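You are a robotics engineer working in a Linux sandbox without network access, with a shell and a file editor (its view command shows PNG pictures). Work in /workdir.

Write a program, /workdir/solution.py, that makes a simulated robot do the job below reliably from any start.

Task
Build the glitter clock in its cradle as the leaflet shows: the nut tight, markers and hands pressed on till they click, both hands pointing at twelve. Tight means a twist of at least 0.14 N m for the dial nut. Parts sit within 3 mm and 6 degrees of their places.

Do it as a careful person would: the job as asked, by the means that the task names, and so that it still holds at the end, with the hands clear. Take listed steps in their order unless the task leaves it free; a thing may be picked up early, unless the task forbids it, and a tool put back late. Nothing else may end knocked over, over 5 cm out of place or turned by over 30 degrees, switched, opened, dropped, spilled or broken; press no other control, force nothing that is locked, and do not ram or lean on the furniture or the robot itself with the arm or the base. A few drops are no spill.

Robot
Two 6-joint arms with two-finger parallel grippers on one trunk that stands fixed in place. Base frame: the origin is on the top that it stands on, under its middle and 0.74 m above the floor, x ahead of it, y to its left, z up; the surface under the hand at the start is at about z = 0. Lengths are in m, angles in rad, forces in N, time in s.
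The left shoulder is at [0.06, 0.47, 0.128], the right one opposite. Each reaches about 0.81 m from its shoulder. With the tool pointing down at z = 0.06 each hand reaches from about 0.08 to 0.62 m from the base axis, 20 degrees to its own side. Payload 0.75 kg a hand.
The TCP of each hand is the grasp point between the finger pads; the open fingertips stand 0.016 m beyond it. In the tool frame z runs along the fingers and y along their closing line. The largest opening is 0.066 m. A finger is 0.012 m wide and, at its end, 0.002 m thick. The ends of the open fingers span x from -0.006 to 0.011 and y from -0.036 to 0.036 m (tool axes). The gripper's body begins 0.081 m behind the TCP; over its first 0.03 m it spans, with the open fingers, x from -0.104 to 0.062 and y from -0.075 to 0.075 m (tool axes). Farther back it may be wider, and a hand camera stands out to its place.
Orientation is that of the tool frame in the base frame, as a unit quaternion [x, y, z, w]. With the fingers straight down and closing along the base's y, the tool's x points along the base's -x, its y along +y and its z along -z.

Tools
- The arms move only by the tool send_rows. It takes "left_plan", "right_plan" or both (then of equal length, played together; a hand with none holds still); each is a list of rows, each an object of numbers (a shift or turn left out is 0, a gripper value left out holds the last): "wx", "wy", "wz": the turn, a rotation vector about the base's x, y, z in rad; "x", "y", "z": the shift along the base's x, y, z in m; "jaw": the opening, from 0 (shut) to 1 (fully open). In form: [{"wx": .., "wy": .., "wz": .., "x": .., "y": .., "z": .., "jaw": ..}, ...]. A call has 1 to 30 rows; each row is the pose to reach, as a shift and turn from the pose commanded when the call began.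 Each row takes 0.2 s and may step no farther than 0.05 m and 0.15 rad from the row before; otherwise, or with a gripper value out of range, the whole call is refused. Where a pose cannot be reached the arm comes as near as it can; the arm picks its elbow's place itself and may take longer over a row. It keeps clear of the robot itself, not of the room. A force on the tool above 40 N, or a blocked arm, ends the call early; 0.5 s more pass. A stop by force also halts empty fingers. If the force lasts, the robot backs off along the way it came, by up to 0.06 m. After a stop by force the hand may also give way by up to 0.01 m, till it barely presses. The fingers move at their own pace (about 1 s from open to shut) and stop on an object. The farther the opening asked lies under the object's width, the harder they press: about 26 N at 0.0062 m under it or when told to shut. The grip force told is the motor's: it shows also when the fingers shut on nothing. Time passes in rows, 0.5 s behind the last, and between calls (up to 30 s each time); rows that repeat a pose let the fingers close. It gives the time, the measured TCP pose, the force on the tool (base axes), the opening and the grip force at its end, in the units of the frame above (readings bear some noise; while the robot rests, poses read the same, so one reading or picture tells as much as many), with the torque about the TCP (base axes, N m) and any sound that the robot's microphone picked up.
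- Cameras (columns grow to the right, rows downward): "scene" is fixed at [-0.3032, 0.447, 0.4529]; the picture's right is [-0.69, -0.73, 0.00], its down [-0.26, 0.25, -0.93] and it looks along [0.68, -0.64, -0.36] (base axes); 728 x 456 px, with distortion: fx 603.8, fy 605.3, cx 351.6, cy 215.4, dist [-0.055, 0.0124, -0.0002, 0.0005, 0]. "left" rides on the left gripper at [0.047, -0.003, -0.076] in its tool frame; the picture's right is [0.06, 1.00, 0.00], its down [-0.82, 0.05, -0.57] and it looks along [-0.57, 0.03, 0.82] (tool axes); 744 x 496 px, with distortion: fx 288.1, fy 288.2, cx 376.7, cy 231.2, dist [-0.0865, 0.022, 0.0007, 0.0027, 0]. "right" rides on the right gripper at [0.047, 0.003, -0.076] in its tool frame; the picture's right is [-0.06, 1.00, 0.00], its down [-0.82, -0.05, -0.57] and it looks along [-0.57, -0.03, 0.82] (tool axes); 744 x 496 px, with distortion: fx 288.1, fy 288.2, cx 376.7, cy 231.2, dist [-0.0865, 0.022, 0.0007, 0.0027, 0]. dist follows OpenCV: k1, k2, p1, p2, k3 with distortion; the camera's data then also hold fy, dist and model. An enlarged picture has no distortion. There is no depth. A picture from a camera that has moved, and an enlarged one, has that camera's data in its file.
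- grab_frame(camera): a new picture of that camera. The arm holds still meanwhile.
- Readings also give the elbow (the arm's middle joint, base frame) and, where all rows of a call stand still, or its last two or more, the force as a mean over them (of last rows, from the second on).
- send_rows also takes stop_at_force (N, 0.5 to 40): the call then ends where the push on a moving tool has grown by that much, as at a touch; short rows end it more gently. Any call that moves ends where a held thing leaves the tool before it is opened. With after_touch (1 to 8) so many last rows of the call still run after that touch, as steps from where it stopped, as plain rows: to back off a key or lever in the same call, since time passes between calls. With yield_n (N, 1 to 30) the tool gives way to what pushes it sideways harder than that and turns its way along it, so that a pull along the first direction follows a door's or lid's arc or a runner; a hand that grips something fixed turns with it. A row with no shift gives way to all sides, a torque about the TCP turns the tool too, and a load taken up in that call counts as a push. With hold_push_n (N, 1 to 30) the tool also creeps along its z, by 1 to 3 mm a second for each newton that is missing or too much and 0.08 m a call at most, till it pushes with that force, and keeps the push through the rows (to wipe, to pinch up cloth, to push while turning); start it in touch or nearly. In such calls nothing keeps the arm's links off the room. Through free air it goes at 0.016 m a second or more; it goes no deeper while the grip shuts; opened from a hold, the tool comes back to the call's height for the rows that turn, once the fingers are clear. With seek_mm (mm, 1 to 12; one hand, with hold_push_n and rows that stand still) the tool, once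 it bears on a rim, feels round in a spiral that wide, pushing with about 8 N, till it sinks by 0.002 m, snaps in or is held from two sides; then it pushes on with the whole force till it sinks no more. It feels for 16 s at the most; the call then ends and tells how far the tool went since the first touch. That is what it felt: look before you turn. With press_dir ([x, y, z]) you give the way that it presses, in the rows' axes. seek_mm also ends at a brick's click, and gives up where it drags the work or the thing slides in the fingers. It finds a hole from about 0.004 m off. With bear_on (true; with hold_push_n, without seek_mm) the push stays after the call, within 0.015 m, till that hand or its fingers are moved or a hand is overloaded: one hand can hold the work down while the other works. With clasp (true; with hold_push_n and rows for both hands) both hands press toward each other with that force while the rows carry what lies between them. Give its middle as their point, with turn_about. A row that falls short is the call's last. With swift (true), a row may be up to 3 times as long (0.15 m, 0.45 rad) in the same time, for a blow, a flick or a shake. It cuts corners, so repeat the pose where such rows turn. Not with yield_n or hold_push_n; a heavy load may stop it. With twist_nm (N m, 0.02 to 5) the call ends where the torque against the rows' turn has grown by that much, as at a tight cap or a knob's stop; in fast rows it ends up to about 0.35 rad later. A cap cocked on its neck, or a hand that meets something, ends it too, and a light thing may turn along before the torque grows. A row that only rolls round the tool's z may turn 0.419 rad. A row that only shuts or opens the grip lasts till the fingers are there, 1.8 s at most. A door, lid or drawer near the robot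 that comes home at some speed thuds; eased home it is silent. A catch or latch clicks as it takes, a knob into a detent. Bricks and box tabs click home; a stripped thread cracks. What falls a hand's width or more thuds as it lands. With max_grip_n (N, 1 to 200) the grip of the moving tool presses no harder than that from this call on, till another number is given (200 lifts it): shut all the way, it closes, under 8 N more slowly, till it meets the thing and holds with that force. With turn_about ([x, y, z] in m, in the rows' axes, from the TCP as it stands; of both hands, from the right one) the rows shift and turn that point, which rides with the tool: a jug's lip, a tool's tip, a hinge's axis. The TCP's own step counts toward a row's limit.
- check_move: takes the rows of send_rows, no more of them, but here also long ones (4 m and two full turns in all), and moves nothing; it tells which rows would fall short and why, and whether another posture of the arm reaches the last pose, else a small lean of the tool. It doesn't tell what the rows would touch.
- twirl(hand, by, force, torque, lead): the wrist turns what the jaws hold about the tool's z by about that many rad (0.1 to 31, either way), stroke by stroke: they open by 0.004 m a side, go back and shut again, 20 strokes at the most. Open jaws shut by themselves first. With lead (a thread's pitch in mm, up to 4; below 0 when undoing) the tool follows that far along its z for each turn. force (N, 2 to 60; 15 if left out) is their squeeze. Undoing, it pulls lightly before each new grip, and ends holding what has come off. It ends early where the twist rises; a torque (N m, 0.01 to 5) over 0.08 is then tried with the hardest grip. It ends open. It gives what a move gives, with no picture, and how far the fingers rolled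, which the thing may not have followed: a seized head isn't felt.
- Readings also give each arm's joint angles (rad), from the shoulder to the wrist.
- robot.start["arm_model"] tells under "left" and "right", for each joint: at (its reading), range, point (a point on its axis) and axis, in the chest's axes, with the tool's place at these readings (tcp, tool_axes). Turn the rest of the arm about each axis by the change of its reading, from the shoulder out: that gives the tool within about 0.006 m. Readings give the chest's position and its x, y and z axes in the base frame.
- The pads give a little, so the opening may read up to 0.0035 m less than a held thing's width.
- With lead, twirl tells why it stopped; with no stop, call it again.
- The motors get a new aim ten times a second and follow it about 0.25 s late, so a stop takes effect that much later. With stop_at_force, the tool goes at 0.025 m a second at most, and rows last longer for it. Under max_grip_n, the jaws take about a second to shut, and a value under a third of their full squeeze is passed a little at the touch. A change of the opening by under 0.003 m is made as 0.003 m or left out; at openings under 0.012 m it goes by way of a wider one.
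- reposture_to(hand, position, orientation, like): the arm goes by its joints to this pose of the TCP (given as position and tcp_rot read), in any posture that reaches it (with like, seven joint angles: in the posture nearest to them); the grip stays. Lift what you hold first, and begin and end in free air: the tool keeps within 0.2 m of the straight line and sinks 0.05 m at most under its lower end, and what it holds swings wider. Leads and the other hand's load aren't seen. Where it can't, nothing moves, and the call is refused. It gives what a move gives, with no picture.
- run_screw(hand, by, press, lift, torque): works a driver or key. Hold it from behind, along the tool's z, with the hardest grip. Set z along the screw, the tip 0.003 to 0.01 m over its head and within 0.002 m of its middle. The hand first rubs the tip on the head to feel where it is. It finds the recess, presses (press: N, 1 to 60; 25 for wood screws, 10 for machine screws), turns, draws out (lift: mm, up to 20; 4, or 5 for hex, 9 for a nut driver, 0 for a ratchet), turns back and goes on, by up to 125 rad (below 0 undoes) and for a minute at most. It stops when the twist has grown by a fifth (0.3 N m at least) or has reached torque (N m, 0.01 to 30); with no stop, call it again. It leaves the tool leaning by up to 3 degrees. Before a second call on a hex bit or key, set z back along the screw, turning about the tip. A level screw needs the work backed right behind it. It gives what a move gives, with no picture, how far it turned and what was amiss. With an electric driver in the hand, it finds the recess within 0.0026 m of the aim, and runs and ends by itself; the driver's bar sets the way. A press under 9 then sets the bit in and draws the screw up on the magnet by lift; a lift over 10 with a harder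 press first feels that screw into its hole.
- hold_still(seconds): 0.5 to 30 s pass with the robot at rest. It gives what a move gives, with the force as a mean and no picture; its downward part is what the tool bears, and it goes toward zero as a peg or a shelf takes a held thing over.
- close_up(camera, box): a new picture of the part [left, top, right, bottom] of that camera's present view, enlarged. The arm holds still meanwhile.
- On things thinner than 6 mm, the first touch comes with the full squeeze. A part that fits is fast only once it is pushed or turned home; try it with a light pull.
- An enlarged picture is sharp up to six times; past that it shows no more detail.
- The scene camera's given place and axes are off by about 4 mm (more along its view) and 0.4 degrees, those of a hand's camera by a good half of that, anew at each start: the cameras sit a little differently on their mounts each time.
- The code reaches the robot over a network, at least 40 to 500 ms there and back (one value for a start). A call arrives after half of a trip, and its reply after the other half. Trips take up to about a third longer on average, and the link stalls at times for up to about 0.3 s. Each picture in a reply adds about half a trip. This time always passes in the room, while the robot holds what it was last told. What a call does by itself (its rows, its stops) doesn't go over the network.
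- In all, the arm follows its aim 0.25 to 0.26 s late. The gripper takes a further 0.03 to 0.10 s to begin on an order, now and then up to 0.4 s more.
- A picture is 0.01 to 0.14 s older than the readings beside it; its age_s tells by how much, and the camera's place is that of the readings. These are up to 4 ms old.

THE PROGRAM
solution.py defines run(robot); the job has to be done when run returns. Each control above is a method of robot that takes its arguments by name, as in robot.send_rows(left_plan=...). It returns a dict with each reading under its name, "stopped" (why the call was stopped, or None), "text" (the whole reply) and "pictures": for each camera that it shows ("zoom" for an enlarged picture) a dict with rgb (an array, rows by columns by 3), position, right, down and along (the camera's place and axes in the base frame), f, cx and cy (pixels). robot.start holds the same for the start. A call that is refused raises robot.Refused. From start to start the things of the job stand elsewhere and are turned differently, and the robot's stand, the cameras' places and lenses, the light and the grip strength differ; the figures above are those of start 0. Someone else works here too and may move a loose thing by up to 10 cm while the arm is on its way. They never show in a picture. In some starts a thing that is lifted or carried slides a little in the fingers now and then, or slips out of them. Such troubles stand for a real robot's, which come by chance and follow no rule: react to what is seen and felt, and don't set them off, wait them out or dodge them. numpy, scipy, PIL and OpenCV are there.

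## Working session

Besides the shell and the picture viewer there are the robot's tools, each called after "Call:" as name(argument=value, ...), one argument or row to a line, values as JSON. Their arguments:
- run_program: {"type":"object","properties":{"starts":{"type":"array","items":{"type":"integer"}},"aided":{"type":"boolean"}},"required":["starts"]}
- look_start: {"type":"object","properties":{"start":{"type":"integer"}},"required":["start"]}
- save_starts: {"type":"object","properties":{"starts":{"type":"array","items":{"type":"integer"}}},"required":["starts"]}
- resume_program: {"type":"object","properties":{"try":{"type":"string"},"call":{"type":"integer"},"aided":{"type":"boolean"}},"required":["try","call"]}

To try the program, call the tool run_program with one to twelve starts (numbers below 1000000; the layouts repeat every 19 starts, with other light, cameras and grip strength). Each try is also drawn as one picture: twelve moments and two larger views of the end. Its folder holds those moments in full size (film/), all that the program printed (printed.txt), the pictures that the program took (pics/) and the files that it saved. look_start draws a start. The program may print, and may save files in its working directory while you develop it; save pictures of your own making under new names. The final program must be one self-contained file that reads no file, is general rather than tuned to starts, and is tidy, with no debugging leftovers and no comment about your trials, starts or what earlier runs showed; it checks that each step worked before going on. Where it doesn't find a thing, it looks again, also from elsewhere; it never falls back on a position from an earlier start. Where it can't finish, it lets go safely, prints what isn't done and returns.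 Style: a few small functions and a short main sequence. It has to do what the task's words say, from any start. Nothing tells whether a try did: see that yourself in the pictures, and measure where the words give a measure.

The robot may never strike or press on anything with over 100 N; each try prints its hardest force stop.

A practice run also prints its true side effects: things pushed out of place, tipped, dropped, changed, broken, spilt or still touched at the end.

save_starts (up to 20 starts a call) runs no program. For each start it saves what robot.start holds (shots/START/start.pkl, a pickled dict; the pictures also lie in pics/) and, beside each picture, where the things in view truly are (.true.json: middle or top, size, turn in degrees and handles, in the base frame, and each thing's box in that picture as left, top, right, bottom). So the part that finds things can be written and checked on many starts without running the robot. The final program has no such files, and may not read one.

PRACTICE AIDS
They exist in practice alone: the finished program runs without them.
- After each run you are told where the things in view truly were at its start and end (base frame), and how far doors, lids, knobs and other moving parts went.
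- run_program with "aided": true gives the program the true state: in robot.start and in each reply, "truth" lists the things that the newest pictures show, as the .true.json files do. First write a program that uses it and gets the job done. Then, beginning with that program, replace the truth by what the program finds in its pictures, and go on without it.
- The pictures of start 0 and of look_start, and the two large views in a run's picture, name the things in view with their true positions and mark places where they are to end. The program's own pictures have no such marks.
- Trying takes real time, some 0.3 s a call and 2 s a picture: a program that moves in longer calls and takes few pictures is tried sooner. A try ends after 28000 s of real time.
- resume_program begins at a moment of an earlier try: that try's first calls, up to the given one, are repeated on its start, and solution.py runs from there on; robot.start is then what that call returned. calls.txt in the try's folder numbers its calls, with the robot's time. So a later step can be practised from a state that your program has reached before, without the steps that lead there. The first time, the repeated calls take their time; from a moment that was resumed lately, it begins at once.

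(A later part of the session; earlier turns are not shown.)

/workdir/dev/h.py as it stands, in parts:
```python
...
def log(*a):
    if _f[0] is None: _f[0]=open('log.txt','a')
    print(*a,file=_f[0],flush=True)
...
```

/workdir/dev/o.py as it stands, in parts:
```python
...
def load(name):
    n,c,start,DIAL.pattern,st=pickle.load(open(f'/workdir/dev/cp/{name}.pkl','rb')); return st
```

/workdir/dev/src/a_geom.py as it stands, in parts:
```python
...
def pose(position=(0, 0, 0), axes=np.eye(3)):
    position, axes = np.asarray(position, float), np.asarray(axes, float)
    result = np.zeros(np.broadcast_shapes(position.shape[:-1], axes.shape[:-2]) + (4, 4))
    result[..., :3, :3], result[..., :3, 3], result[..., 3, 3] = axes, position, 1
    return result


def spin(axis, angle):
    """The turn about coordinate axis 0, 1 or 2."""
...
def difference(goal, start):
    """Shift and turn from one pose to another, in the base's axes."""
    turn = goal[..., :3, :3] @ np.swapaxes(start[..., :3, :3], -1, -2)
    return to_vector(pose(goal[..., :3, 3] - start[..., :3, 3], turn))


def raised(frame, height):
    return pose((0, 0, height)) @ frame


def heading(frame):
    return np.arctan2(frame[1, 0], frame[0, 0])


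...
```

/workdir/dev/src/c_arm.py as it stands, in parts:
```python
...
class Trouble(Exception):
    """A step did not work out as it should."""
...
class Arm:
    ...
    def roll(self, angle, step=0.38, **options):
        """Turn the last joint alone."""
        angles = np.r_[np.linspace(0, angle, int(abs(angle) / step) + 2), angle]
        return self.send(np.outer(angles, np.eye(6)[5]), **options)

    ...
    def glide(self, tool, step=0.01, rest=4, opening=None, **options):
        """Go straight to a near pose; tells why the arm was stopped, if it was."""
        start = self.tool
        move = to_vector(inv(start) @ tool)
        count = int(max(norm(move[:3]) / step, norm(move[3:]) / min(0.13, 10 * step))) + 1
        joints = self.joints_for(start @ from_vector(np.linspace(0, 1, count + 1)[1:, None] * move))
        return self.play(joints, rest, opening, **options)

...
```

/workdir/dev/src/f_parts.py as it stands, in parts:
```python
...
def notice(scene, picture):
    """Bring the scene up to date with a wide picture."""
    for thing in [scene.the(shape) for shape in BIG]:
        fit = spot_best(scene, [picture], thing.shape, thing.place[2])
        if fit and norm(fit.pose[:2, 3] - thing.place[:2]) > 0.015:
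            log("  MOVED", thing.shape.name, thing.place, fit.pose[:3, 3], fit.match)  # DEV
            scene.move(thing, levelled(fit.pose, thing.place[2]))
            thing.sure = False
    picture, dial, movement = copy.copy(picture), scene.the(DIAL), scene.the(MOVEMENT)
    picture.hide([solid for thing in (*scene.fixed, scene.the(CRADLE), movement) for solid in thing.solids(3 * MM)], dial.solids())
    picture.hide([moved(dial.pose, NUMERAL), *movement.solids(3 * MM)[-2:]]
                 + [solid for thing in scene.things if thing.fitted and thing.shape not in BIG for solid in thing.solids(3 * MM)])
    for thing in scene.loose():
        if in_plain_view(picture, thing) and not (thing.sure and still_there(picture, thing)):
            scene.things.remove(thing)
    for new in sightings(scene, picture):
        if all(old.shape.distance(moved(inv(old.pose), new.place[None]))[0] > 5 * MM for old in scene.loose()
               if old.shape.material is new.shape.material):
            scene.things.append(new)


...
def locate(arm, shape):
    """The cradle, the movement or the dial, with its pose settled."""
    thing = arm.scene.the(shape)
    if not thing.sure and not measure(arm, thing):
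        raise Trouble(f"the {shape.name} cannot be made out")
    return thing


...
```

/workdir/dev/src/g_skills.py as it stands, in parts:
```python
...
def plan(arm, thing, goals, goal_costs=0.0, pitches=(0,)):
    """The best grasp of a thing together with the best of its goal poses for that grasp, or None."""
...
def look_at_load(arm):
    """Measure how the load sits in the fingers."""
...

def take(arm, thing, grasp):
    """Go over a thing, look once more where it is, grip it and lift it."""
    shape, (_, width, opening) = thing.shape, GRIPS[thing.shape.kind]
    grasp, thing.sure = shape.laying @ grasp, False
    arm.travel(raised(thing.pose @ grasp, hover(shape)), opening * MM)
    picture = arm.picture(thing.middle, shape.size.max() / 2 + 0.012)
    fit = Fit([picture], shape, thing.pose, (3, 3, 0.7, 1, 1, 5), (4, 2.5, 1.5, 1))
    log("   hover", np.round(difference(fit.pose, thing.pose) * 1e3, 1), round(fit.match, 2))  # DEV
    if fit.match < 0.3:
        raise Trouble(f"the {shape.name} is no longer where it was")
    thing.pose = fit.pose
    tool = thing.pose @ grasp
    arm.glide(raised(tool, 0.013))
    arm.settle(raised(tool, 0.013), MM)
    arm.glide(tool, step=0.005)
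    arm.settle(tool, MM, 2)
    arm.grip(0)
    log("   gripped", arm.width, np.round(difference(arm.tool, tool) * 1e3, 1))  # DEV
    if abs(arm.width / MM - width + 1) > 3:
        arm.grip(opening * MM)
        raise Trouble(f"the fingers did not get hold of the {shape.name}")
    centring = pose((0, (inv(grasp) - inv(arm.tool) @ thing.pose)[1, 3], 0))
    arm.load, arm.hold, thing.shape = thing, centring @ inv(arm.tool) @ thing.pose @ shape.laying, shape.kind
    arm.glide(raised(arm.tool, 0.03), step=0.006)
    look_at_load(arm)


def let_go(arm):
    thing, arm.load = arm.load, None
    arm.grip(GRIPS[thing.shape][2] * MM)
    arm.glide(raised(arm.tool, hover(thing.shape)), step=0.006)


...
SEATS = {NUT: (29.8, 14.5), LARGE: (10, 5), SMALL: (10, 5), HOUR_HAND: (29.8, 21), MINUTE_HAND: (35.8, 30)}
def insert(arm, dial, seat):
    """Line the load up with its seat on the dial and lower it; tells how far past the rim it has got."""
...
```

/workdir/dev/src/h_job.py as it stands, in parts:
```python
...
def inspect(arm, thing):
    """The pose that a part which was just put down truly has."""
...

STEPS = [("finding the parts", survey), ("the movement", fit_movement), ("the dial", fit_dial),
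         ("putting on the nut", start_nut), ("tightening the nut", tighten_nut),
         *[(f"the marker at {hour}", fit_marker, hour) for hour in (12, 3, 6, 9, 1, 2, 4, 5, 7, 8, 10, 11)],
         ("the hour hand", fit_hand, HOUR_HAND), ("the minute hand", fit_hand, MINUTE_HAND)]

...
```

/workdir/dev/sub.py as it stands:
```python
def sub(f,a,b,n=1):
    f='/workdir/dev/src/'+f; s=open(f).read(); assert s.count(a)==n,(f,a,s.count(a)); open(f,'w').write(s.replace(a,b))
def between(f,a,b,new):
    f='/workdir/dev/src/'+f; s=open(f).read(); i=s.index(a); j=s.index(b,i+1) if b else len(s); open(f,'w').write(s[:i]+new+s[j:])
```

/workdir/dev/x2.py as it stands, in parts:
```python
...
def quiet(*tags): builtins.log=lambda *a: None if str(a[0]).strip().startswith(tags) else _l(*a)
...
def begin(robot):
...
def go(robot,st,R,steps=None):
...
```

View /tmp/m1.png

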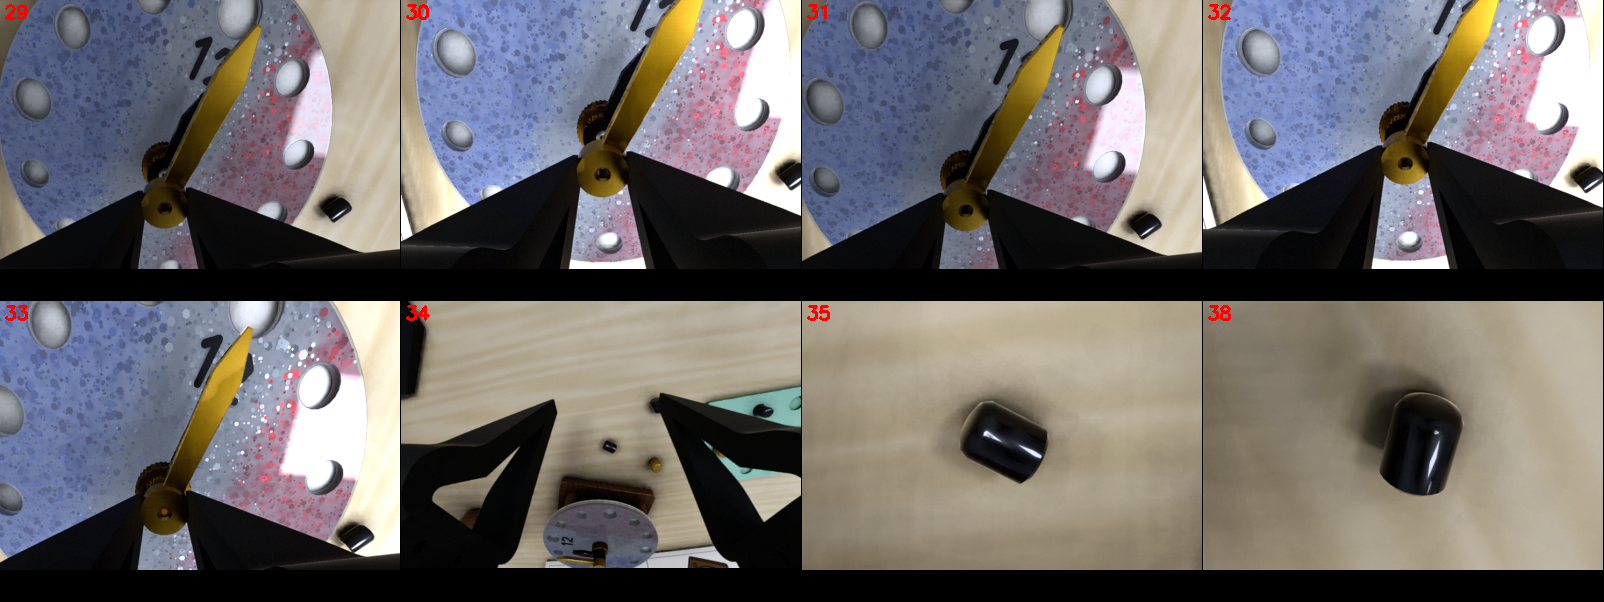

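View /workdir/runs/040_start0/film.png

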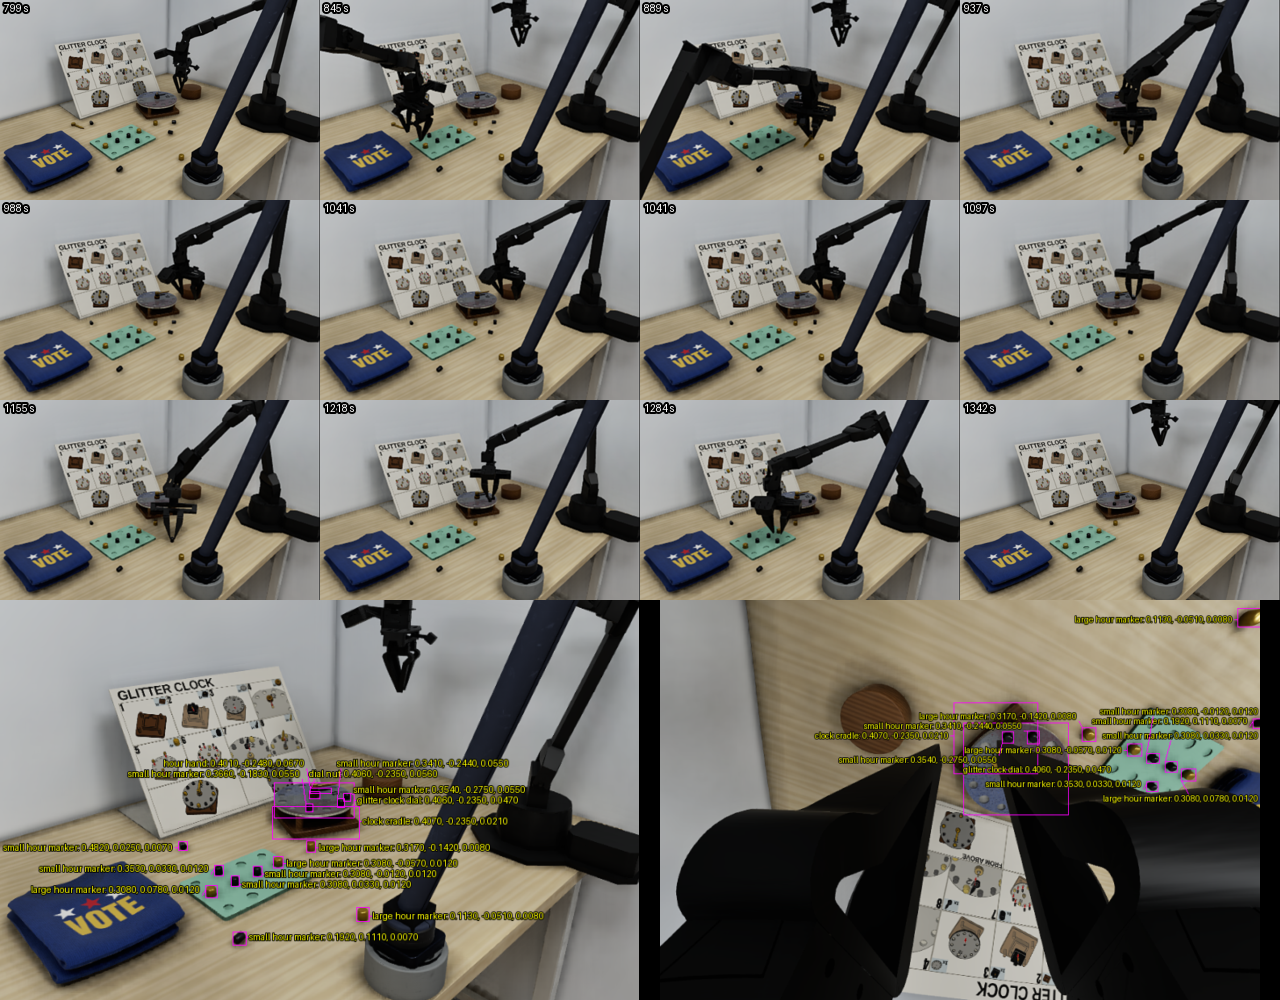

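```bash
cd /workdir/dev; python3 - <<'E'
from sub import *
sub('g_skills.py','''def take(arm, thing, grasp):
    """Go over a thing, look once more where it is, grip it and lift it."""
''','''def grab(arm, thing, grasp):
    """Go over a thing, look once more where it is, and grip it."""
''')
sub('g_skills.py','''    arm.glide(raised(arm.tool, 0.03), step=0.006)
    look_at_load(arm)
''','''

def take(arm, thing, grasp):
    grab(arm, thing, grasp)
    arm.glide(raised(arm.tool, 0.03), step=0.006)
    look_at_load(arm)
''')
sub('h_job.py','''STEPS = [''','''def point_at_twelve(arm, kind):
    """Measure where a hand points, and turn it by its hub if that is not twelve."""
    dial, hand = locate(arm, DIAL), arm.scene.the(kind)
    for _ in range(3):
        goal = raised(dial.pose, SEATS[kind][1] * MM)
        inspect(arm, hand)
        error = heading(inv(goal) @ hand.pose)
        log("  pointing", round(error / DEG, 1), np.round(difference(hand.pose, goal) * 1e3, 1))  # DEV
        if hand.sure and abs(error) < 3 * DEG:
            return
        hand.pose = goal @ spin(2, error * hand.sure)
        choice = hand.sure and plan(arm, hand, goal[None])
        if choice:
            grab(arm, hand, choice[0])
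            arm.roll(error, 0.03)
            let_go(arm)
    raise Trouble(f"the {kind.name} does not point at twelve")


STEPS = [''')
sub('h_job.py','''         ("the hour hand", fit_hand, HOUR_HAND), ("the minute hand", fit_hand, MINUTE_HAND)]''','''         ("the hour hand", fit_hand, HOUR_HAND), ("the hour hand's direction", point_at_twelve, HOUR_HAND),
         ("the minute hand", fit_hand, MINUTE_HAND), ("the minute hand's direction", point_at_twelve, MINUTE_HAND)]''')
sub('f_parts.py','''thing.place, fit.pose[:3, 3], fit.match)''','''thing.place * 1e3, fit.pose[:3, 3] * 1e3, fit.match)''')
E
cat > /workdir/solution.py <<'E'
import sys; sys.path.insert(0,'/workdir/dev')
from x2 import *
quiet('settle')
def run(robot):
    robot,st,R,L=begin(robot)
    go(robot,st,R)
E
cat > /workdir/dev/s.sh <<'E'
#!/bin/bash
# brief log summary of runs
for d in /workdir/runs/$1*; do echo "== $d"; grep -v "^  pic " $d/log.txt | grep -E "${2:-TROUBLE|FAILED|FINISHED|Error|MOVED|\[[0-9]+ [a-z_]+\] [^N]|thud|examined unknown|pointing|is_at}" | cut -c1-200; grep STEP $d/log.txt | tail -1; done
E
chmod +x s.sh
```

```text
(no output)
```

Call:
run_program(
  starts=[1,2,3,4],
  aided=true,
)

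```text
start 1: the program did not end by itself; ended at 53172 s after 34504 calls; force stops 0; side effects: ck nut is still touched; picture: runs/041_start1/film.png
truly, at the start (base frame, m): clock cradle middle [0.411, -0.211, 0.021], turned -12.0 degrees; clock movement middle [0.146, -0.276, 0.024], turned 57.0 degrees; glitter clock dial middle [0.349, -0.424, 0.05], turned -95.0 degrees; dial nut middle [0.481, -0.083, 0.005], turned 160.0 degrees; small hour marker middle [0.172, 0.055, 0.007], turned -145.0 degrees; small hour marker middle [0.308, 0.034, 0.012], turned -90.0 degrees; large hour marker middle [0.308, 0.079, 0.012], turned -90.0 degrees; small hour marker middle [0.353, 0.034, 0.012], turned -90.0 degrees; small hour marker middle [0.124, -0.111, 0.007], turned 24.0 degrees; large hour marker middle [0.273, -0.123, 0.008], turned -121.0 degrees; small hour marker middle [0.237, -0.162, 0.007], turned -11.0 degrees; small hour marker middle [0.299, -0.043, 0.013], turned 29.0 degrees; large hour marker middle [0.353, -0.011, 0.012], turned -90.0 degrees; small hour marker middle [0.4, 0.065, 0.007], turned 91.0 degrees; small hour marker middle [0.406, -0.09, 0.007], turned 102.0 degrees; large hour marker middle [0.263, 0.034, 0.012], turned -90.0 degrees
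truly, at the end (base frame, m): clock cradle middle [0.345, -0.205, 0.021], turned -15.0 degrees; clock movement middle [0.346, -0.2, 0.053], turned -15.0 degrees; glitter clock dial middle [0.345, -0.205, 0.047], turned -15.0 degrees; dial nut middle [0.346, -0.205, 0.061], turned 60.0 degrees; small hour marker middle [0.172, 0.055, 0.007], turned -145.0 degrees; small hour marker middle [0.308, 0.034, 0.012], turned -90.0 degrees; large hour marker middle [0.308, 0.079, 0.012], turned -90.0 degrees; small hour marker middle [0.353, 0.034, 0.012], turned -90.0 degrees; small hour marker middle [0.124, -0.111, 0.007], turned 24.0 degrees; large hour marker middle [0.273, -0.123, 0.008], turned -121.0 degrees; small hour marker middle [0.237, -0.162, 0.007], turned -11.0 degrees; small hour marker middle [0.299, -0.043, 0.013], turned 29.0 degrees; large hour marker middle [0.353, -0.011, 0.012], turned -90.0 degrees; small hour marker middle [0.4, 0.065, 0.007], turned 91.0 degrees; small hour marker middle [0.406, -0.09, 0.007], turned 102.0 degrees; large hour marker middle [0.263, 0.034, 0.012], turned -90.0 degrees
Trouble with finding the parts: the dial is not to be seen

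start 2: the program ran to its end; ended at 336 s after 181 calls; force stops 0; side effects: none; picture: runs/041_start2/film.png
truly, at the start (base frame, m): clock cradle middle [0.303, -0.224, 0.021], turned 167.0 degrees; clock movement middle [0.104, -0.326, 0.024], turned 115.0 degrees; glitter clock dial middle [0.257, -0.463, 0.05], turned -79.0 degrees; dial nut middle [0.39, -0.088, 0.005], turned -15.0 degrees; small hour marker middle [0.061, -0.077, 0.007], turned -115.0 degrees; small hour marker middle [0.258, -0.016, 0.012], turned -90.0 degrees; large hour marker middle [0.258, 0.029, 0.012], turned -90.0 degrees; small hour marker middle [0.303, -0.016, 0.012], turned -90.0 degrees; small hour marker middle [0.117, -0.125, 0.007], turned -106.0 degrees; large hour marker middle [0.258, -0.106, 0.012], turned -90.0 degrees; small hour marker middle [0.138, -0.215, 0.007], turned 48.0 degrees; small hour marker middle [0.258, -0.061, 0.012], turned -90.0 degrees; large hour marker middle [0.384, -0.049, 0.008], turned 153.0 degrees; small hour marker middle [0.345, 0.011, 0.007], turned -67.0 degrees; small hour marker middle [0.303, -0.106, 0.012], turned -90.0 degrees; large hour marker middle [0.213, -0.016, 0.012], turned -90.0 degrees
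truly, at the end (base frame, m): clock cradle middle [0.303, -0.224, 0.021], turned 167.0 degrees; clock movement middle [0.104, -0.326, 0.024], turned 115.0 degrees; glitter clock dial middle [0.257, -0.463, 0.05], turned -79.0 degrees; dial nut middle [0.39, -0.088, 0.005], turned -15.0 degrees; small hour marker middle [0.061, -0.077, 0.007], turned -115.0 degrees; small hour marker middle [0.258, -0.016, 0.012], turned -90.0 degrees; large hour marker middle [0.258, 0.029, 0.012], turned -90.0 degrees; small hour marker middle [0.303, -0.016, 0.012], turned -90.0 degrees; small hour marker middle [0.117, -0.125, 0.007], turned -106.0 degrees; large hour marker middle [0.258, -0.106, 0.012], turned -90.0 degrees; small hour marker middle [0.138, -0.215, 0.007], turned 48.0 degrees; small hour marker middle [0.258, -0.061, 0.012], turned -90.0 degrees; large hour marker middle [0.384, -0.049, 0.008], turned 153.0 degrees; small hour marker middle [0.345, 0.011, 0.007], turned -67.0 degrees; small hour marker middle [0.303, -0.106, 0.012], turned -90.0 degrees; large hour marker middle [0.213, -0.016, 0.012], turned -90.0 degrees
Trouble with the movement: the movement cannot be made out
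Trouble with the movement: the movement cannot be made out
Trouble with the movement: the movement cannot be made out
Trouble with the movement: the movement cannot be made out
Trouble with the movement: the movement cannot be made out
Trouble with the movement: the movement cannot be made out

start 3: the program ran to its end; ended at 359 s after 217 calls; force stops 0; side effects: none; picture: runs/041_start3/film.png
truly, at the start (base frame, m): clock cradle middle [0.318, -0.244, 0.021], turned -90.0 degrees; clock movement middle [0.063, -0.315, 0.024], turned -67.0 degrees; glitter clock dial middle [0.263, -0.446, 0.05], turned -98.0 degrees; dial nut middle [0.447, -0.2, 0.005], turned -179.0 degrees; small hour marker middle [0.181, 0.022, 0.007], turned 83.0 degrees; small hour marker middle [0.257, -0.01, 0.012], turned -91.0 degrees; large hour marker middle [0.258, 0.035, 0.012], turned -91.0 degrees; small hour marker middle [0.341, -0.019, 0.007], turned 115.0 degrees; small hour marker middle [0.212, -0.054, 0.012], turned -91.0 degrees; large hour marker middle [0.168, -0.192, 0.008], turned 9.0 degrees; small hour marker middle [0.153, -0.231, 0.007], turned 65.0 degrees; small hour marker middle [0.257, -0.055, 0.012], turned -91.0 degrees; large hour marker middle [0.302, -0.055, 0.012], turned -91.0 degrees; small hour marker middle [0.303, 0.035, 0.012], turned -91.0 degrees; small hour marker middle [0.343, -0.148, 0.007], turned -113.0 degrees; large hour marker middle [0.212, -0.009, 0.012], turned -91.0 degrees
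truly, at the end (base frame, m): clock cradle middle [0.318, -0.244, 0.021], turned -90.0 degrees; clock movement middle [0.063, -0.315, 0.024], turned -67.0 degrees; glitter clock dial middle [0.263, -0.446, 0.05], turned -98.0 degrees; dial nut middle [0.447, -0.2, 0.005], turned -179.0 degrees; small hour marker middle [0.181, 0.022, 0.007], turned 83.0 degrees; small hour marker middle [0.257, -0.01, 0.012], turned -91.0 degrees; large hour marker middle [0.258, 0.035, 0.012], turned -91.0 degrees; small hour marker middle [0.341, -0.019, 0.007], turned 115.0 degrees; small hour marker middle [0.212, -0.054, 0.012], turned -91.0 degrees; large hour marker middle [0.168, -0.192, 0.008], turned 9.0 degrees; small hour marker middle [0.153, -0.231, 0.007], turned 65.0 degrees; small hour marker middle [0.257, -0.055, 0.012], turned -91.0 degrees; large hour marker middle [0.302, -0.055, 0.012], turned -91.0 degrees; small hour marker middle [0.303, 0.035, 0.012], turned -91.0 degrees; small hour marker middle [0.343, -0.148, 0.007], turned -113.0 degrees; large hour marker middle [0.212, -0.009, 0.012], turned -91.0 degrees
Trouble with the movement: the right arm was stopped on its way: stopped in row 11 (right hand): the arm was blocked (upper arm on something outside); the commanded pose is now the measured one
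Trouble with the movement: the right arm was stopped on its way: stopped in row 11 (right hand): the arm was blocked (upper arm on something outside); the commanded pose is now the measured one
Trouble with the movement: the right arm was stopped on its way: stopped in row 12 (right hand): the arm was blocked (upper arm on something outside); the commanded pose is now the measured one
Trouble with the movement: the right arm was stopped on its way: stopped in row 11 (right hand): the arm was blocked (upper arm on something outside); the commanded pose is now the measured one
Trouble with the movement: the right arm was stopped on its way: stopped in row 11 (right hand): the arm was blocked (upper arm on something outside); the commanded pose is now the measured one
Trouble with the movement: the right arm was stopped on its way: stopped in row 11 (right hand): the arm was blocked (upper arm on something outside); the commanded pose is now the measured one

start 4: the simulator could not run this start; take another
```

```bash
/workdir/dev/s.sh 041
```

```text
== /workdir/runs/041_start1
TROUBLE finding the parts the dial is not to be seen
  is_at movement [ -1.1  -0.8  -0.7  -0.4   6.4  -1.0]
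  is_at dial [  0.2   0.1  -0.6   2.5  -0.5  -8.6]
STEP tightening the nut 0 t 377.4 call 196
== /workdir/runs/041_start2
TROUBLE the movement the movement cannot be made out
TROUBLE the movement the movement cannot be made out
TROUBLE the movement the movement cannot be made out
TROUBLE the movement the movement cannot be made out
TROUBLE the movement the movement cannot be made out
  MOVED tray [267.2 -45.7   0.0] [262.9 -19.6  -1.6] 0.5216008594544094
TROUBLE the movement the movement cannot be made out
FAILED the movement
STEP the movement 5 t 332.5 call 179
== /workdir/runs/041_start3
  [53 send_rows] stopped in row 11 (right hand): the arm was blocked (upper arm on something outside); the commanded pose is now the measured one []
TROUBLE the movement the right arm was stopped on its way: stopped in row 11 (right hand): the arm was blocked (upper arm on something outside); the commanded pose is now the measured one
  [54 send_rows] stopped in row 7 (right hand): the arm was blocked (upper arm on something outside); the commanded pose is now the measured one []
  [77 send_rows] stopped in row 11 (right hand): the arm was blocked (upper arm on something outside); the commanded pose is now the measured one []
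TROUBLE the movement the right arm was stopped on its way: stopped in row 11 (right hand): the arm was blocked (upper arm on something outside); the commanded pose is now the measured one
  [78 send_rows] stopped in row 7 (right hand): the arm was blocked (upper arm on something outside); the commanded pose is now the measured one []
  MOVED tray [249.2 -30.0   0.0] [249.2  -9.5  -0.8] 0.5424928737073003
  MOVED tray [249.2  -9.5   0.0] [253.6 -24.6  -0.9] 0.9808095423940003
  [131 send_rows] stopped in row 12 (right hand): the arm was blocked (upper arm on something outside); the commanded pose is now the measured one []
TROUBLE the movement the right arm was stopped on its way: stopped in row 12 (right hand): the arm was blocked (upper arm on something outside); the commanded pose is now the measured one
  [132 send_rows] stopped in row 7 (right hand): the arm was blocked (upper arm on something outside); the commanded pose is now the measured one []
  [155 send_rows] stopped in row 11 (right hand): the arm was blocked (upper arm on something outside); the commanded pose is now the measured one []
TROUBLE the movement the right arm was stopped on its way: stopped in row 11 (right hand): the arm was blocked (upper arm on something outside); the commanded pose is now the measured one
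  [156 send_rows] stopped in row 9 (right hand): the arm was blocked (upper arm on something outside); the commanded pose is now the measured one []
  [179 send_rows] stopped in row 11 (right hand): the arm was blocked (upper arm on something outside); the commanded pose is now the measured one []
TROUBLE the movement the right arm was stopped on its way: stopped in row 11 (right hand): the arm was blocked (upper arm on something outside); the commanded pose is now the measured one
  [180 send_rows] stopped in row 9 (right hand): the arm was blocked (upper arm on something outside); the commanded pose is now the measured one []
  MOVED cradle [311.7 -241.4   0.5] [311.8 -266.5   1.6] 0.45082268127809205
  MOVED cradle [311.8 -266.5   0.5] [311.7 -242.7   0.8] 0.9754497874586814
  [217 send_rows] stopped in row 11 (right hand): the arm was blocked (upper arm on something outside); the commanded pose is now the measured one []
TROUBLE the movement the right arm was stopped on its way: stopped in row 11 (right hand): the arm was blocked (upper arm on something outside); the commanded pose is now the measured one
FAILED the movement
STEP the movement 5 t 340.4 call 204
== /workdir/runs/041_start4
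  is_at movement [ -0.2   0.7  -0.5  -1.7   4.5  -1.8]
  is_at dial [ -0.5   0.3  -0.5  -0.1  -0.2   2.8]
STEP tightening the nut 0 t 274.4 call 152
```

```bash
cd /workdir/runs; df -h /workdir | tail -1; du -sh 041*; ps aux --sort=-%cpu | head -4 | cut -c1-150; for s in 1 4; do echo == $s; grep -v "^  pic " 041_start$s/log.txt | grep -A34 "STEP tightening" | cut -c1-160; tail -4 041_start$s/log.txt; done; head -3 041_start1/calls.txt; sed -n '196,222p' 041_start1/calls.txt | cut -c1-200
```

```text
/dev/vda        252G   12G   71G  14% /
3.2G	041_start1
54M	041_start2
54M	041_start3
4.1G	041_start4
USER       PID %CPU %MEM    VSZ   RSS TTY      STAT START   TIME COMMAND
root      5938  0.7  0.0      0     0 ?        I    09:43   0:00 [kworker/0:1-events]
root         1  0.6  0.3  65996 13440 ?        S<Ll Dec26   4:32 /process_api --firecracker-init --addr 0.0.0.0:2024 --max-ws-buffer-size 32768 --bloc
== 1
STEP tightening the nut 0 t 377.4 call 196
   sight [  0.5   0.2  -0.3  -0.4   0.4   4.0] 0.77 291
   stroke -0.0 0 [  0.9   0.3  14.8]
   sight [  0.2   0.4   0.2  -0.8   0.3   5.6] 0.68 223
   stroke -0.0 0 [ -0.2   0.9  17.9]
   sight [ -0.3  -0.0   0.2   0.4   0.1  -3.6] 0.7 231
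   stroke -0.0 0 [  0.3   0.2  17.2]
   sight [  0.0  -0.1  -0.1   0.0   0.6  -0.2] 0.69 234
   stroke -0.0 0 [ -0.3  -0.2  17.8]
   sight [ -0.4   0.2  -0.0   0.2  -0.6   0.3] 0.69 232
   stroke -0.0 0 [  0.2   0.1  17.9]
   sight [  0.3  -0.1  -0.1   0.0   0.0  -0.2] 0.69 234
   stroke -0.0 0 [  0.1   0.2  18.2]
   sight [ -0.4  -0.1  -0.3   0.1   0.3  -0.1] 0.69 232
   stroke -0.0 0 [  0.2  -0.3  15.2]
   sight [  0.2  -0.1   0.2  -0.3  -0.2   0.0] 0.68 226
   stroke -0.0 0 [  0.6   0.5  15.6]
   sight [  0.1   0.3   0.2  -0.2  -0.2  -0.2] 0.69 229
   stroke -0.0 0 [  0.2   0.3  14.1]
   sight [  0.1  -0.2   0.0  -0.1  -0.1  -0.0] 0.67 222
   stroke 0.0 0 [ -0.1   0.6  14.2]
   sight [ -0.1   0.2   0.1   0.1   0.1   0.2] 0.69 228
   stroke 0.0 0 [ -0.2   0.4  14.6]
   sight [ -0.1  -0.2  -0.3   0.1  -0.0  -0.0] 0.69 228
   stroke 0.0 0 [ -0.2   0.7  14.9]
   sight [ -0.1   0.0   0.3   0.2  -0.0  -0.1] 0.7 230
   stroke -0.0 0 [ -0.2   0.6  15.0]
   sight [  0.1  -0.0  -0.2  -0.3  -0.1   0.0] 0.69 230
   stroke -0.0 0 [ -0.5   0.7  15.1]
   sight [ -0.1   0.1   0.1  -0.0   0.0  -0.0] 0.69 228
   stroke -0.0 0 [ -0.3  -0.1  15.4]
   sight [  0.1  -0.1   0.0   0.1   0.0   0.1] 0.7 230
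   stroke -0.0 0 [ -0.5   0.2  15.4]
   sight [ -0.2  -0.1  -0.0  -0.2   0.3  -0.2] 0.69 231
   stroke 0.0 0 [ -0.3   1.0  15.7]
   sight [  0.0   0.0   0.0  -0.3  -0.5   0.1] 0.66 219
   stroke -0.6 0 [ -0.0  -0.1  15.8]
  pic 6432 call 34503 t 53168.8
   sight [ -0.1  -0.0   0.2   0.0  -0.2   0.5] 0.66 219
== 4
STEP tightening the nut 0 t 274.4 call 152
   sight [  0.5  -0.3  -0.1  -1.1   0.9  -0.6] 0.55 212
   stroke 0.0 0 [  0.4  -2.6  15.0]
   sight [  0.3  -0.6   0.0   0.0   1.2   1.6] 0.5 171
   stroke 0.0 0 [ -0.2   1.3  17.9]
   sight [  0.2   0.1   0.0  -1.3  -0.1  -0.1] 0.5 169
   stroke -0.0 0 [  0.5   1.4  18.1]
   sight [ -0.1  -0.2  -0.0  -0.0   0.5   0.1] 0.49 165
   stroke -0.0 0 [ -0.2  -0.9  14.0]
   sight [ -0.1   0.3  -0.1   1.1  -0.4  -0.5] 0.49 167
   stroke -0.0 0 [ -0.2  -1.0  15.0]
   sight [  0.2  -0.2   0.3   0.2   0.0   0.3] 0.5 169
   stroke -0.0 0 [ -0.4  -0.8  15.2]
   sight [  0.1   0.0  -0.0  -0.1  -0.5  -0.1] 0.51 172
   stroke -0.0 0 [ -0.7   0.7  17.1]
   sight [ -0.1   0.2  -0.2   0.1   0.6  -0.5] 0.49 164
   stroke -0.0 0 [ -0.6  -0.6  16.1]
   sight [ -0.0  -0.1   0.3  -0.5   0.0   0.2] 0.5 168
   stroke -0.0 0 [ -0.6  -0.1  16.0]
   sight [ -0.0   0.3  -0.1   0.6  -0.1  -0.2] 0.5 169
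   stroke -0.0 0 [ -0.7   0.1  16.6]
   sight [ -0.0   0.2  -0.3   0.1  -0.4  -0.3] 0.5 170
   stroke -0.0 0 [ -0.5  -0.1  17.3]
   sight [  0.0  -0.1   0.2   0.7   0.4  -0.2] 0.49 165
   stroke -0.0 0 [ -0.3   0.1  15.9]
   sight [  0.2  -0.2   0.0  -1.1   0.2   0.3] 0.49 163
   stroke -0.0 0 [ -0.2   0.5  16.1]
   sight [  0.1   0.3   0.0   0.3  -0.2  -0.1] 0.49 166
   stroke -0.0 0 [ -0.0   0.3  16.0]
   sight [  0.1  -0.3   0.1   0.4  -0.0  -0.1] 0.5 168
   stroke -0.0 0 [ -0.8   0.0  16.3]
   sight [  0.0   0.1  -0.2   0.0  -0.3  -1.7] 0.49 166
   stroke -0.0 0 [  0.4  -0.2  15.4]
   sight [ -0.5  -0.6   0.1  -0.1  -0.5   1.4] 0.49 165
   stroke -0.0 0 [ -0.8   0.1  15.7]
   sight [ -0.0  -0.1  -0.0   0.1  -0.4   0.3] 0.47 159
   stroke 0.3 0 [ -0.5  -0.3  16.2]
  pic 6810 call 35993 t 50407.0
   sight [ -0.0  -0.1  -0.0  -0.1   0.4  -0.2] 0.47 159
1 4.5 s send_rows
2 7.6 s send_rows
3 7.8 s grab_frame
196 377.4 s hold_still
197 378.3 s reposture_to
198 383.5 s send_rows
199 384.5 s send_rows
200 384.7 s close_up
201 387.4 s send_rows
202 389.4 s send_rows
203 391.3 s send_rows
204 393.2 s send_rows
205 395.7 s send_rows
206 396.9 s send_rows
207 399.2 s send_rows
208 400.3 s send_rows
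209 400.5 s close_up
210 402.8 s send_rows
211 404.7 s send_rows
212 406.6 s send_rows
213 408.6 s send_rows
214 410.5 s send_rows
215 412.8 s send_rows
216 413.9 s send_rows
217 416.3 s send_rows
218 417.4 s send_rows
219 417.6 s close_up
220 420.5 s send_rows
221 421.6 s send_rows
222 423.9 s send_rows
```

```bash
cd /workdir/runs; for s in 1 4; do (cd 041_start$s/pics; ls | awk -F_ '$1+0>260' | xargs rm -f); head -400 041_start$s/log.txt > /tmp/l && mv /tmp/l 041_start$s/log.txt; python3 - <<E
import pickle
f=open('/workdir/runs/041_start$s/meta.pkl','rb'); M=[pickle.load(f) for _ in range(100)]; f.close()
with open('/workdir/runs/041_start$s/meta.pkl','wb') as g:
    for m in M: pickle.dump(m,g)
E
done; du -sh 041*; for s in 1 2 3 4; do echo == $s; grep -v "adjust" 041_start$s/log.txt | awk '/^  pic/{p=$2; next}{print "[" p "]" $0}' | head -$((s==1?75:s==4?62:26)) | cut -c1-150; done
```

```text
41M	041_start1
54M	041_start2
54M	041_start3
403M	041_start4
== 1
[]STEP finding the parts 0 t 0.0 call 0
[8]TROUBLE finding the parts the dial is not to be seen
[8]STEP finding the parts 1 t 27.5 call 17
[16]  discovered dial [351.9 -431.7  44.1   6.6 -27.4 -1531.8] 0.62
[17]  view [-10.1   4.0  -1.5  37.2 -13.3 -41.8] 0.74
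[18]  view [  3.6   3.0   2.8  -5.9 -33.0   6.6] 0.6
[19]  view [  0.3  -1.5   0.5  12.9   3.4  -3.1] 0.75
[20]  view [  2.8   2.8  -0.1   6.2  10.0   6.1] 0.66
[21]  view [ -0.2  -0.3  -0.7   0.3  -2.1  -0.8] 0.73
[22]  view [  0.2   0.2  -0.1   3.4  -3.5  -4.1] 0.7
[23]  view [  0.2   0.3  -0.1  -5.4  -8.3  -4.8] 0.6
[24]  view [ -0.1   0.6   0.1   0.9   3.5  -0.8] 0.7
[25]  view [  0.4  -0.2  -0.0  -3.9  -8.5  -1.8] 0.71
[26]  view [  0.3   0.1   0.5  -0.9  -4.1  -0.5] 0.68
[26]  discovered cradle [399.0 -204.2  -0.0   5.8  -8.3 2943.9] 0.99
[26]  discovered movement [139.9 -276.3   0.4  -1.4   2.9 1009.9] 0.73
[26]  discovered tray [292.2  17.0  -0.2  -3.6   3.4 -3126.9] 0.99
[26]  cpu 12.8
[26]CHECKPOINT s00 call 56 t 104.5
[26]STEP the movement 0 t 104.5 call 56
[30]  measured cradle [398.3 -203.4   0.7] -11.5 0.7
[34]  measured movement [139.0 -275.2   0.2] 57.7 0.61
[34]  plan movement right 1.2 0.2
[35]   hover [  0.2  -0.3   0.1  -1.5  -2.3   1.1] 0.7
[35]   gripped 0.0547 [ -0.0   0.6   0.1   1.2   2.5   0.1]
[36]   hold [ -0.1   0.3  -0.0   1.3   3.4   3.9] 0.83 0.0547
[37]   hold [  0.8   0.3  -0.1  -1.5   1.7  -2.1] 0.43 0.0547
[38]   sight [ -0.1  -0.3   0.2   0.4   0.2   2.5] 0.51 31
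[39]   hold [ -0.3  -0.1   0.5   1.3  -1.6  -2.0] 0.49 0.0547
[40]   sight [  0.1  -0.5   0.0   0.4  -0.1  -1.2] 0.57 34
[40]   tipped [ -0.6  -0.5  -0.1   7.5  -8.5   0.2] [  1.9   1.6   1.3]
[42]  inspected movement [ -0.5  -0.2  -0.6  -7.9  14.9  -1.3] 0.49
[42]  is_at movement [ -1.1  -0.8  -0.7  -0.4   6.4  -1.0]
[42]  cpu 2.4
[42]CHECKPOINT s01 call 104 t 198.8
[42]STEP the dial 0 t 198.8 call 104
[46]  measured dial [340.0 -417.4  44.8] -94.1 0.98
[46]  plan dial right 0.0 0.0
[47]   hover [  0.2   0.1  -0.0   1.4   1.5  -0.2] 0.94
[47]   gripped 0.008 [  0.7  -0.8   0.2   0.4  -0.8   3.8]
[48]   hold [ -0.4  -0.0   0.2  21.2  -0.8 -57.6] 0.85 0.0076
[49]   hold [ -0.2   0.4  -0.0   3.4  -0.9  -1.8] 0.66 0.0076
[50]   sight [ -0.6  -0.7   0.8  -1.9  -1.0   0.3] 0.62 153
[51]   hold [  0.2   0.4   1.5   7.0  -0.2   0.5] 0.65 0.0076
[52]   hold [ -0.3  -0.3  -1.0   2.8   0.9  -0.2] 0.65 0.0076
[53]   hold [  0.2   0.1  -0.1   3.1  -1.6   0.8] 0.65 0.0076
[53]   lower [ -0.6  -0.4   0.8   4.6   0.7  -4.7] [  5.1   4.1  -1.2]
[55]  inspected dial [  0.7   0.2  -1.5  -2.1  -1.2  -3.9] 0.66
[55]  is_at dial [  0.2   0.1  -0.6   2.5  -0.5  -8.6]
[55]  cpu 6.2
[55]CHECKPOINT s02 call 150 t 290.9
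[55]STEP putting on the nut 0 t 290.9 call 150
[59]   recognise [('nut', 0.17), ('large marker', 0.63), ('minute hand', 0.17), ('lying large marker', 0.35), ('lying large marker', 0.32)]
[59]  examined large marker [259.4 -117.9   8.6] -159 0.63
[63]   recognise [('nut', 0.59), ('large marker', 0.21), ('minute hand', 0.12), ('lying large marker', 0.26), ('lying large marker', 0.26)]
[63]  examined nut [466.9 -74.2   5.4] 161 0.59
[63]  plan nut right 2.1 2.0
[64]   hover [ -0.1  -0.1  -0.1  -0.2   0.3  -0.8] 0.47
[64]   gripped 0.0201 [  0.5  -0.3  -0.7  -4.9   1.3  -1.6]
[65]   hold [ -0.2   0.1   0.4   0.8  14.9  -8.9] 0.58 0.0201
[66]   hold [ -0.0   0.1   0.1   1.0   0.4 -10.7] 0.4 0.0201
[67]   sight [ -0.2   0.2   0.5   1.2  -0.7   1.0] 0.87 285
[68]   hold [  0.3  -0.1   0.1  -0.9  -2.1   8.2] 0.41 0.0201
[69]   sight [ -0.1   0.0  -0.1   0.2   0.4  -0.2] 0.89 272
[69]   lower [  0.9   0.9  -0.5  -0.1   0.9  -4.1] [ -5.6  -5.9  -4.5]
[69]  cpu 2.4
[69]CHECKPOINT s03 call 196 t 377.4
[69]STEP tightening the nut 0 t 377.4 call 196
[70]   sight [  0.5   0.2  -0.3  -0.4   0.4   4.0] 0.77 291
[70]   stroke -0.0 0 [  0.9   0.3  14.8]
[71]   sight [  0.2   0.4   0.2  -0.8   0.3   5.6] 0.68 223
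[71]   stroke -0.0 0 [ -0.2   0.9  17.9]
[72]   sight [ -0.3  -0.0   0.2   0.4   0.1  -3.6] 0.7 231
[72]   stroke -0.0 0 [  0.3   0.2  17.2]
[73]   sight [  0.0  -0.1  -0.1   0.0   0.6  -0.2] 0.69 234
== 2
[]STEP finding the parts 0 t 0.0 call 0
[8]  discovered dial [263.3 -444.1  46.2  29.5  43.6 -1413.9] 0.74
[9]  view [  0.8 -10.9  -4.1  -6.0  67.2 -11.6] 0.69
[10]  view [ -1.3   0.3   1.7   3.8  27.0   8.3] 0.7
[11]  view [ -0.3   1.0  -0.0   2.8  -0.5  -0.2] 0.7
[12]  view [  0.9  -0.8  -0.6   5.8   7.6   0.3] 0.65
[13]  view [  0.6   0.1   0.1   2.9   1.9  -1.8] 0.64
[14]  view [  0.1   1.0  -0.0   5.6  -1.2   0.9] 0.7
[15]  view [  0.1  -0.4  -0.2  -7.0   2.8  -0.6] 0.59
[16]  view [  0.7   1.4   0.4   4.5  -3.3   0.1] 0.73
[17]  view [  0.2   0.2   0.6  -4.3  -3.1   2.1] 0.76
[18]  view [  0.2   0.3   0.4  -1.5   0.5  -0.2] 0.7
[18]  discovered cradle [307.0 -233.8   3.3  -1.8 -10.7 -1816.6] 0.81
[18]  discovered movement [110.1 -328.8  -2.5 -12.2   3.0 1983.6] 0.74
[18]  discovered tray [267.2 -45.7  -0.3   3.4  -8.4 3118.1] 0.97
[18]  cpu 11.5
[18]CHECKPOINT s00 call 39 t 76.3
[18]STEP the movement 0 t 76.3 call 39
[22]  measured cradle [307.1 -233.1   0.1] 165.8 0.79
[23]TROUBLE the movement the movement cannot be made out
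[31]STEP the movement 1 t 120.0 call 65
[32]TROUBLE the movement the movement cannot be made out
[44]  view [ 16.0  -0.2  -3.6   5.2 -10.0 -17.2] 0.97
[45]  view [  0.7   1.7  -0.3   2.0  -4.1  -3.4] 0.91
[46]  view [  0.3  -4.8   0.2  -7.9   7.7  -0.1] 0.97
[47]  view [  2.0   0.1   0.1   2.1   2.4   0.3] 0.95
== 3
[]STEP finding the parts 0 t 0.0 call 0
[8]  discovered dial [267.4 -453.0  45.8 -22.8 -35.2 -1733.2] 0.74
[9]  view [  1.5   2.6   2.9  26.9 -46.8   8.3] 0.73
[10]  view [ -1.9  -1.4   3.5  -1.9   8.4   6.8] 0.69
[11]  view [ -0.4  -1.5  -0.8   5.6  -1.5   0.4] 0.73
[12]  view [  4.0  -0.2  -0.5   1.7  12.5   2.5] 0.65
[13]  view [ -0.8   0.4   0.4  -0.4   3.3  -0.3] 0.67
[14]  view [ -0.0   0.7  -0.3   5.9  -2.4   0.3] 0.71
[15]  view [  0.1  -0.0  -0.2  -8.8  -5.5  -0.7] 0.59
[16]  view [ -0.2   0.1   0.1  -1.1   3.2   1.7] 0.67
[17]  view [  0.4  -0.1   0.4  -2.1  -7.9  -0.5] 0.7
[18]  view [  0.0   0.1   0.5   2.5  -1.7  -1.2] 0.68
[18]  discovered cradle [312.0 -242.3   1.2   8.4   1.7 1579.0] 0.99
[18]  discovered movement [ 53.6 -316.4   2.0  -3.1  -4.6 -1171.6] 0.73
[18]  discovered tray [249.2 -30.0  -1.6   2.4  -5.4 3137.5] 0.99
[18]  cpu 11.8
[18]CHECKPOINT s00 call 39 t 73.2
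[18]STEP the movement 0 t 73.2 call 39
[22]  measured cradle [311.7 -241.4   0.5] -89.5 0.77
[26]  measured movement [ 52.6 -315.9   0.4] -67.0 0.64
[26]  plan movement right 1.6 0.6
[26]  [53 send_rows] stopped in row 11 (right hand): the arm was blocked (upper arm on something outside); the commanded pose is now the measured one 
[26]TROUBLE the movement the right arm was stopped on its way: stopped in row 11 (right hand): the arm was blocked (upper arm on something outside); t
[26]  [54 send_rows] stopped in row 7 (right hand): the arm was blocked (upper arm on something outside); the commanded pose is now the measured one [
[34]STEP the movement 1 t 119.3 call 70
[38]  measured movement [ 52.7 -316.0   0.5] -67.0 0.64
== 4
[]STEP finding the parts 0 t 0.0 call 0
[8]  discovered dial [435.7 -416.9  47.0   6.7 -21.7 -1443.7] 0.7
[9]  view [  4.5 -11.5  -2.8  13.4  -9.5  -6.9] 0.71
[10]  view [ -1.8  -2.1   0.1 -27.0 -11.9   5.1] 0.6
[11]  view [  0.5   0.3   0.1  13.5   5.5  -2.4] 0.7
[12]  view [  0.4   2.8   0.1   9.7   8.3   2.6] 0.63
[13]  view [ -0.9  -0.2  -0.6  -1.4  -4.9  -0.7] 0.7
[14]  view [ -0.4   0.3  -0.0   5.3  -1.0   1.2] 0.7
[15]  view [  0.1  -0.0   0.1  -9.2 -10.6  -1.7] 0.62
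[16]  view [  0.6  -0.5   0.2  -4.2   1.3   1.4] 0.7
[17]  view [  0.3   0.3   0.3  -3.7  -4.5  -1.7] 0.69
[18]  view [  0.3   0.2   0.8   0.5  -7.4   0.8] 0.73
[18]  discovered cradle [378.1 -231.6   0.0   1.4  -5.5 2900.2] 0.95
[18]  discovered movement [194.6 -256.0  -2.2 -12.8 -21.7 -1090.4] 0.78
[18]  discovered tray [306.0  14.0  -0.5  -8.1   5.8 -3135.8] 0.99
[18]  cpu 12.1
[18]CHECKPOINT s00 call 38 t 71.6
[18]STEP the movement 0 t 71.6 call 38
[22]  measured cradle [378.3 -230.5   0.4] -103.8 0.82
[26]  measured movement [193.3 -255.4   0.4] -62.4 0.61
[26]  plan movement right 1.0 0.1
[27]   hover [  0.2  -0.1  -0.4   0.7   1.3   0.8] 0.76
[27]   gripped 0.0547 [ -0.3  -0.0  -1.3   1.1  -5.3  -6.7]
[28]   hold [  0.2  -0.1  -0.1   0.6   1.0  -1.1] 0.7 0.0547
[29]   hold [ -0.4   0.1   0.1   1.3  -0.9   1.7] 0.63 0.0547
[30]   sight [ -0.2   0.0  -0.0  -0.2  -0.8   1.3] 0.72 43
[31]   hold [  0.6   0.1  -0.7   1.6  -9.1  -0.6] 0.63 0.0547
[32]   sight [ -0.1  -0.1   0.1  -0.2   0.4  -0.7] 0.88 53
[32]   tipped [ -0.7   0.9  -0.4  -0.2  -3.9  -2.8] [  1.8   2.0   3.4]
[34]  inspected movement [  0.4  -0.2  -0.1  -1.5   8.3   1.1] 0.54
[34]  is_at movement [ -0.2   0.7  -0.5  -1.7   4.5  -1.8]
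[34]  cpu 2.3
[34]CHECKPOINT s01 call 85 t 155.2
[34]STEP the dial 0 t 155.2 call 85
[38]  measured dial [420.2 -418.7  45.3] -84.8 0.99
[38]  plan dial right 0.0 0.0
[39]   hover [ -0.0  -0.1  -0.2   2.1  -1.5   0.4] 0.96
[39]   gripped 0.008 [  1.0  -0.8  -0.1   0.7   0.4   1.0]
[40]   hold [  1.0  -0.2   0.0 -19.8  -4.6  74.0] 0.8 0.0076
[41]   hold [ -0.2   0.0   0.1  -2.1  -1.5  -3.4] 0.8 0.0076
[42]   sight [  0.1  -0.7   0.6  -0.1  -0.9  -1.3] 0.81 187
[43]   hold [  0.2   0.1   0.3  -3.3   0.2  -4.3] 0.8 0.0076
[44]   hold [  0.1   0.3   0.0   0.3   0.0   3.2] 0.79 0.0076
[45]   hold [ -0.4  -0.2  -0.3  -2.6  -2.8  -0.9] 0.78 0.0076
[45]   lower [ -0.7   0.1  -0.3   6.5   4.7   1.9] [  2.4   1.9  -1.2]
[47]  inspected dial [  0.2   0.0   0.2  -6.6  -4.9   0.9] 0.83
[47]  is_at dial [ -0.5   0.3  -0.5  -0.1  -0.2   2.8]
[47]  cpu 6.2
[47]CHECKPOINT s02 call 124 t 225.9
[47]STEP putting on the nut 0 t 225.9 call 124
[51]   recognise [('nut', 0.64), ('large marker', 0.23), ('minute hand', 0.1), ('lying large marker', 0.21), ('lying large marker', 0.19)]
[51]  examined nut [454.8 -78.9   5.3] -172 0.64
[51]  plan nut right 1.9 1.8
[52]   hover [ -0.2   0.1  -0.3   0.3  -0.2  -0.9] 0.64
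[52]   gripped 0.0205 [  0.4   0.1  -0.5   1.1  -3.1   1.1]
[53]   hold [ -0.6  -0.0   0.2  -0.2  13.4   1.0] 0.79 0.0205
[54]   hold [  0.0   0.1   0.2  -0.0   2.8  -3.8] 0.46 0.0205
[55]   sight [  0.1   0.0   0.1   0.0  -0.9   0.2] 0.89 299
[56]   hold [  0.1   0.1   0.1  -0.3  -1.7  -0.8] 0.48 0.0205
[57]   sight [ -0.1   0.3  -0.0   0.5  -0.1   0.1] 0.9 283
[57]   lower [  1.2  -0.7  -0.3   6.2  -6.2  -1.4] [  2.8   2.4   1.9]
[57]  cpu 2.0
```

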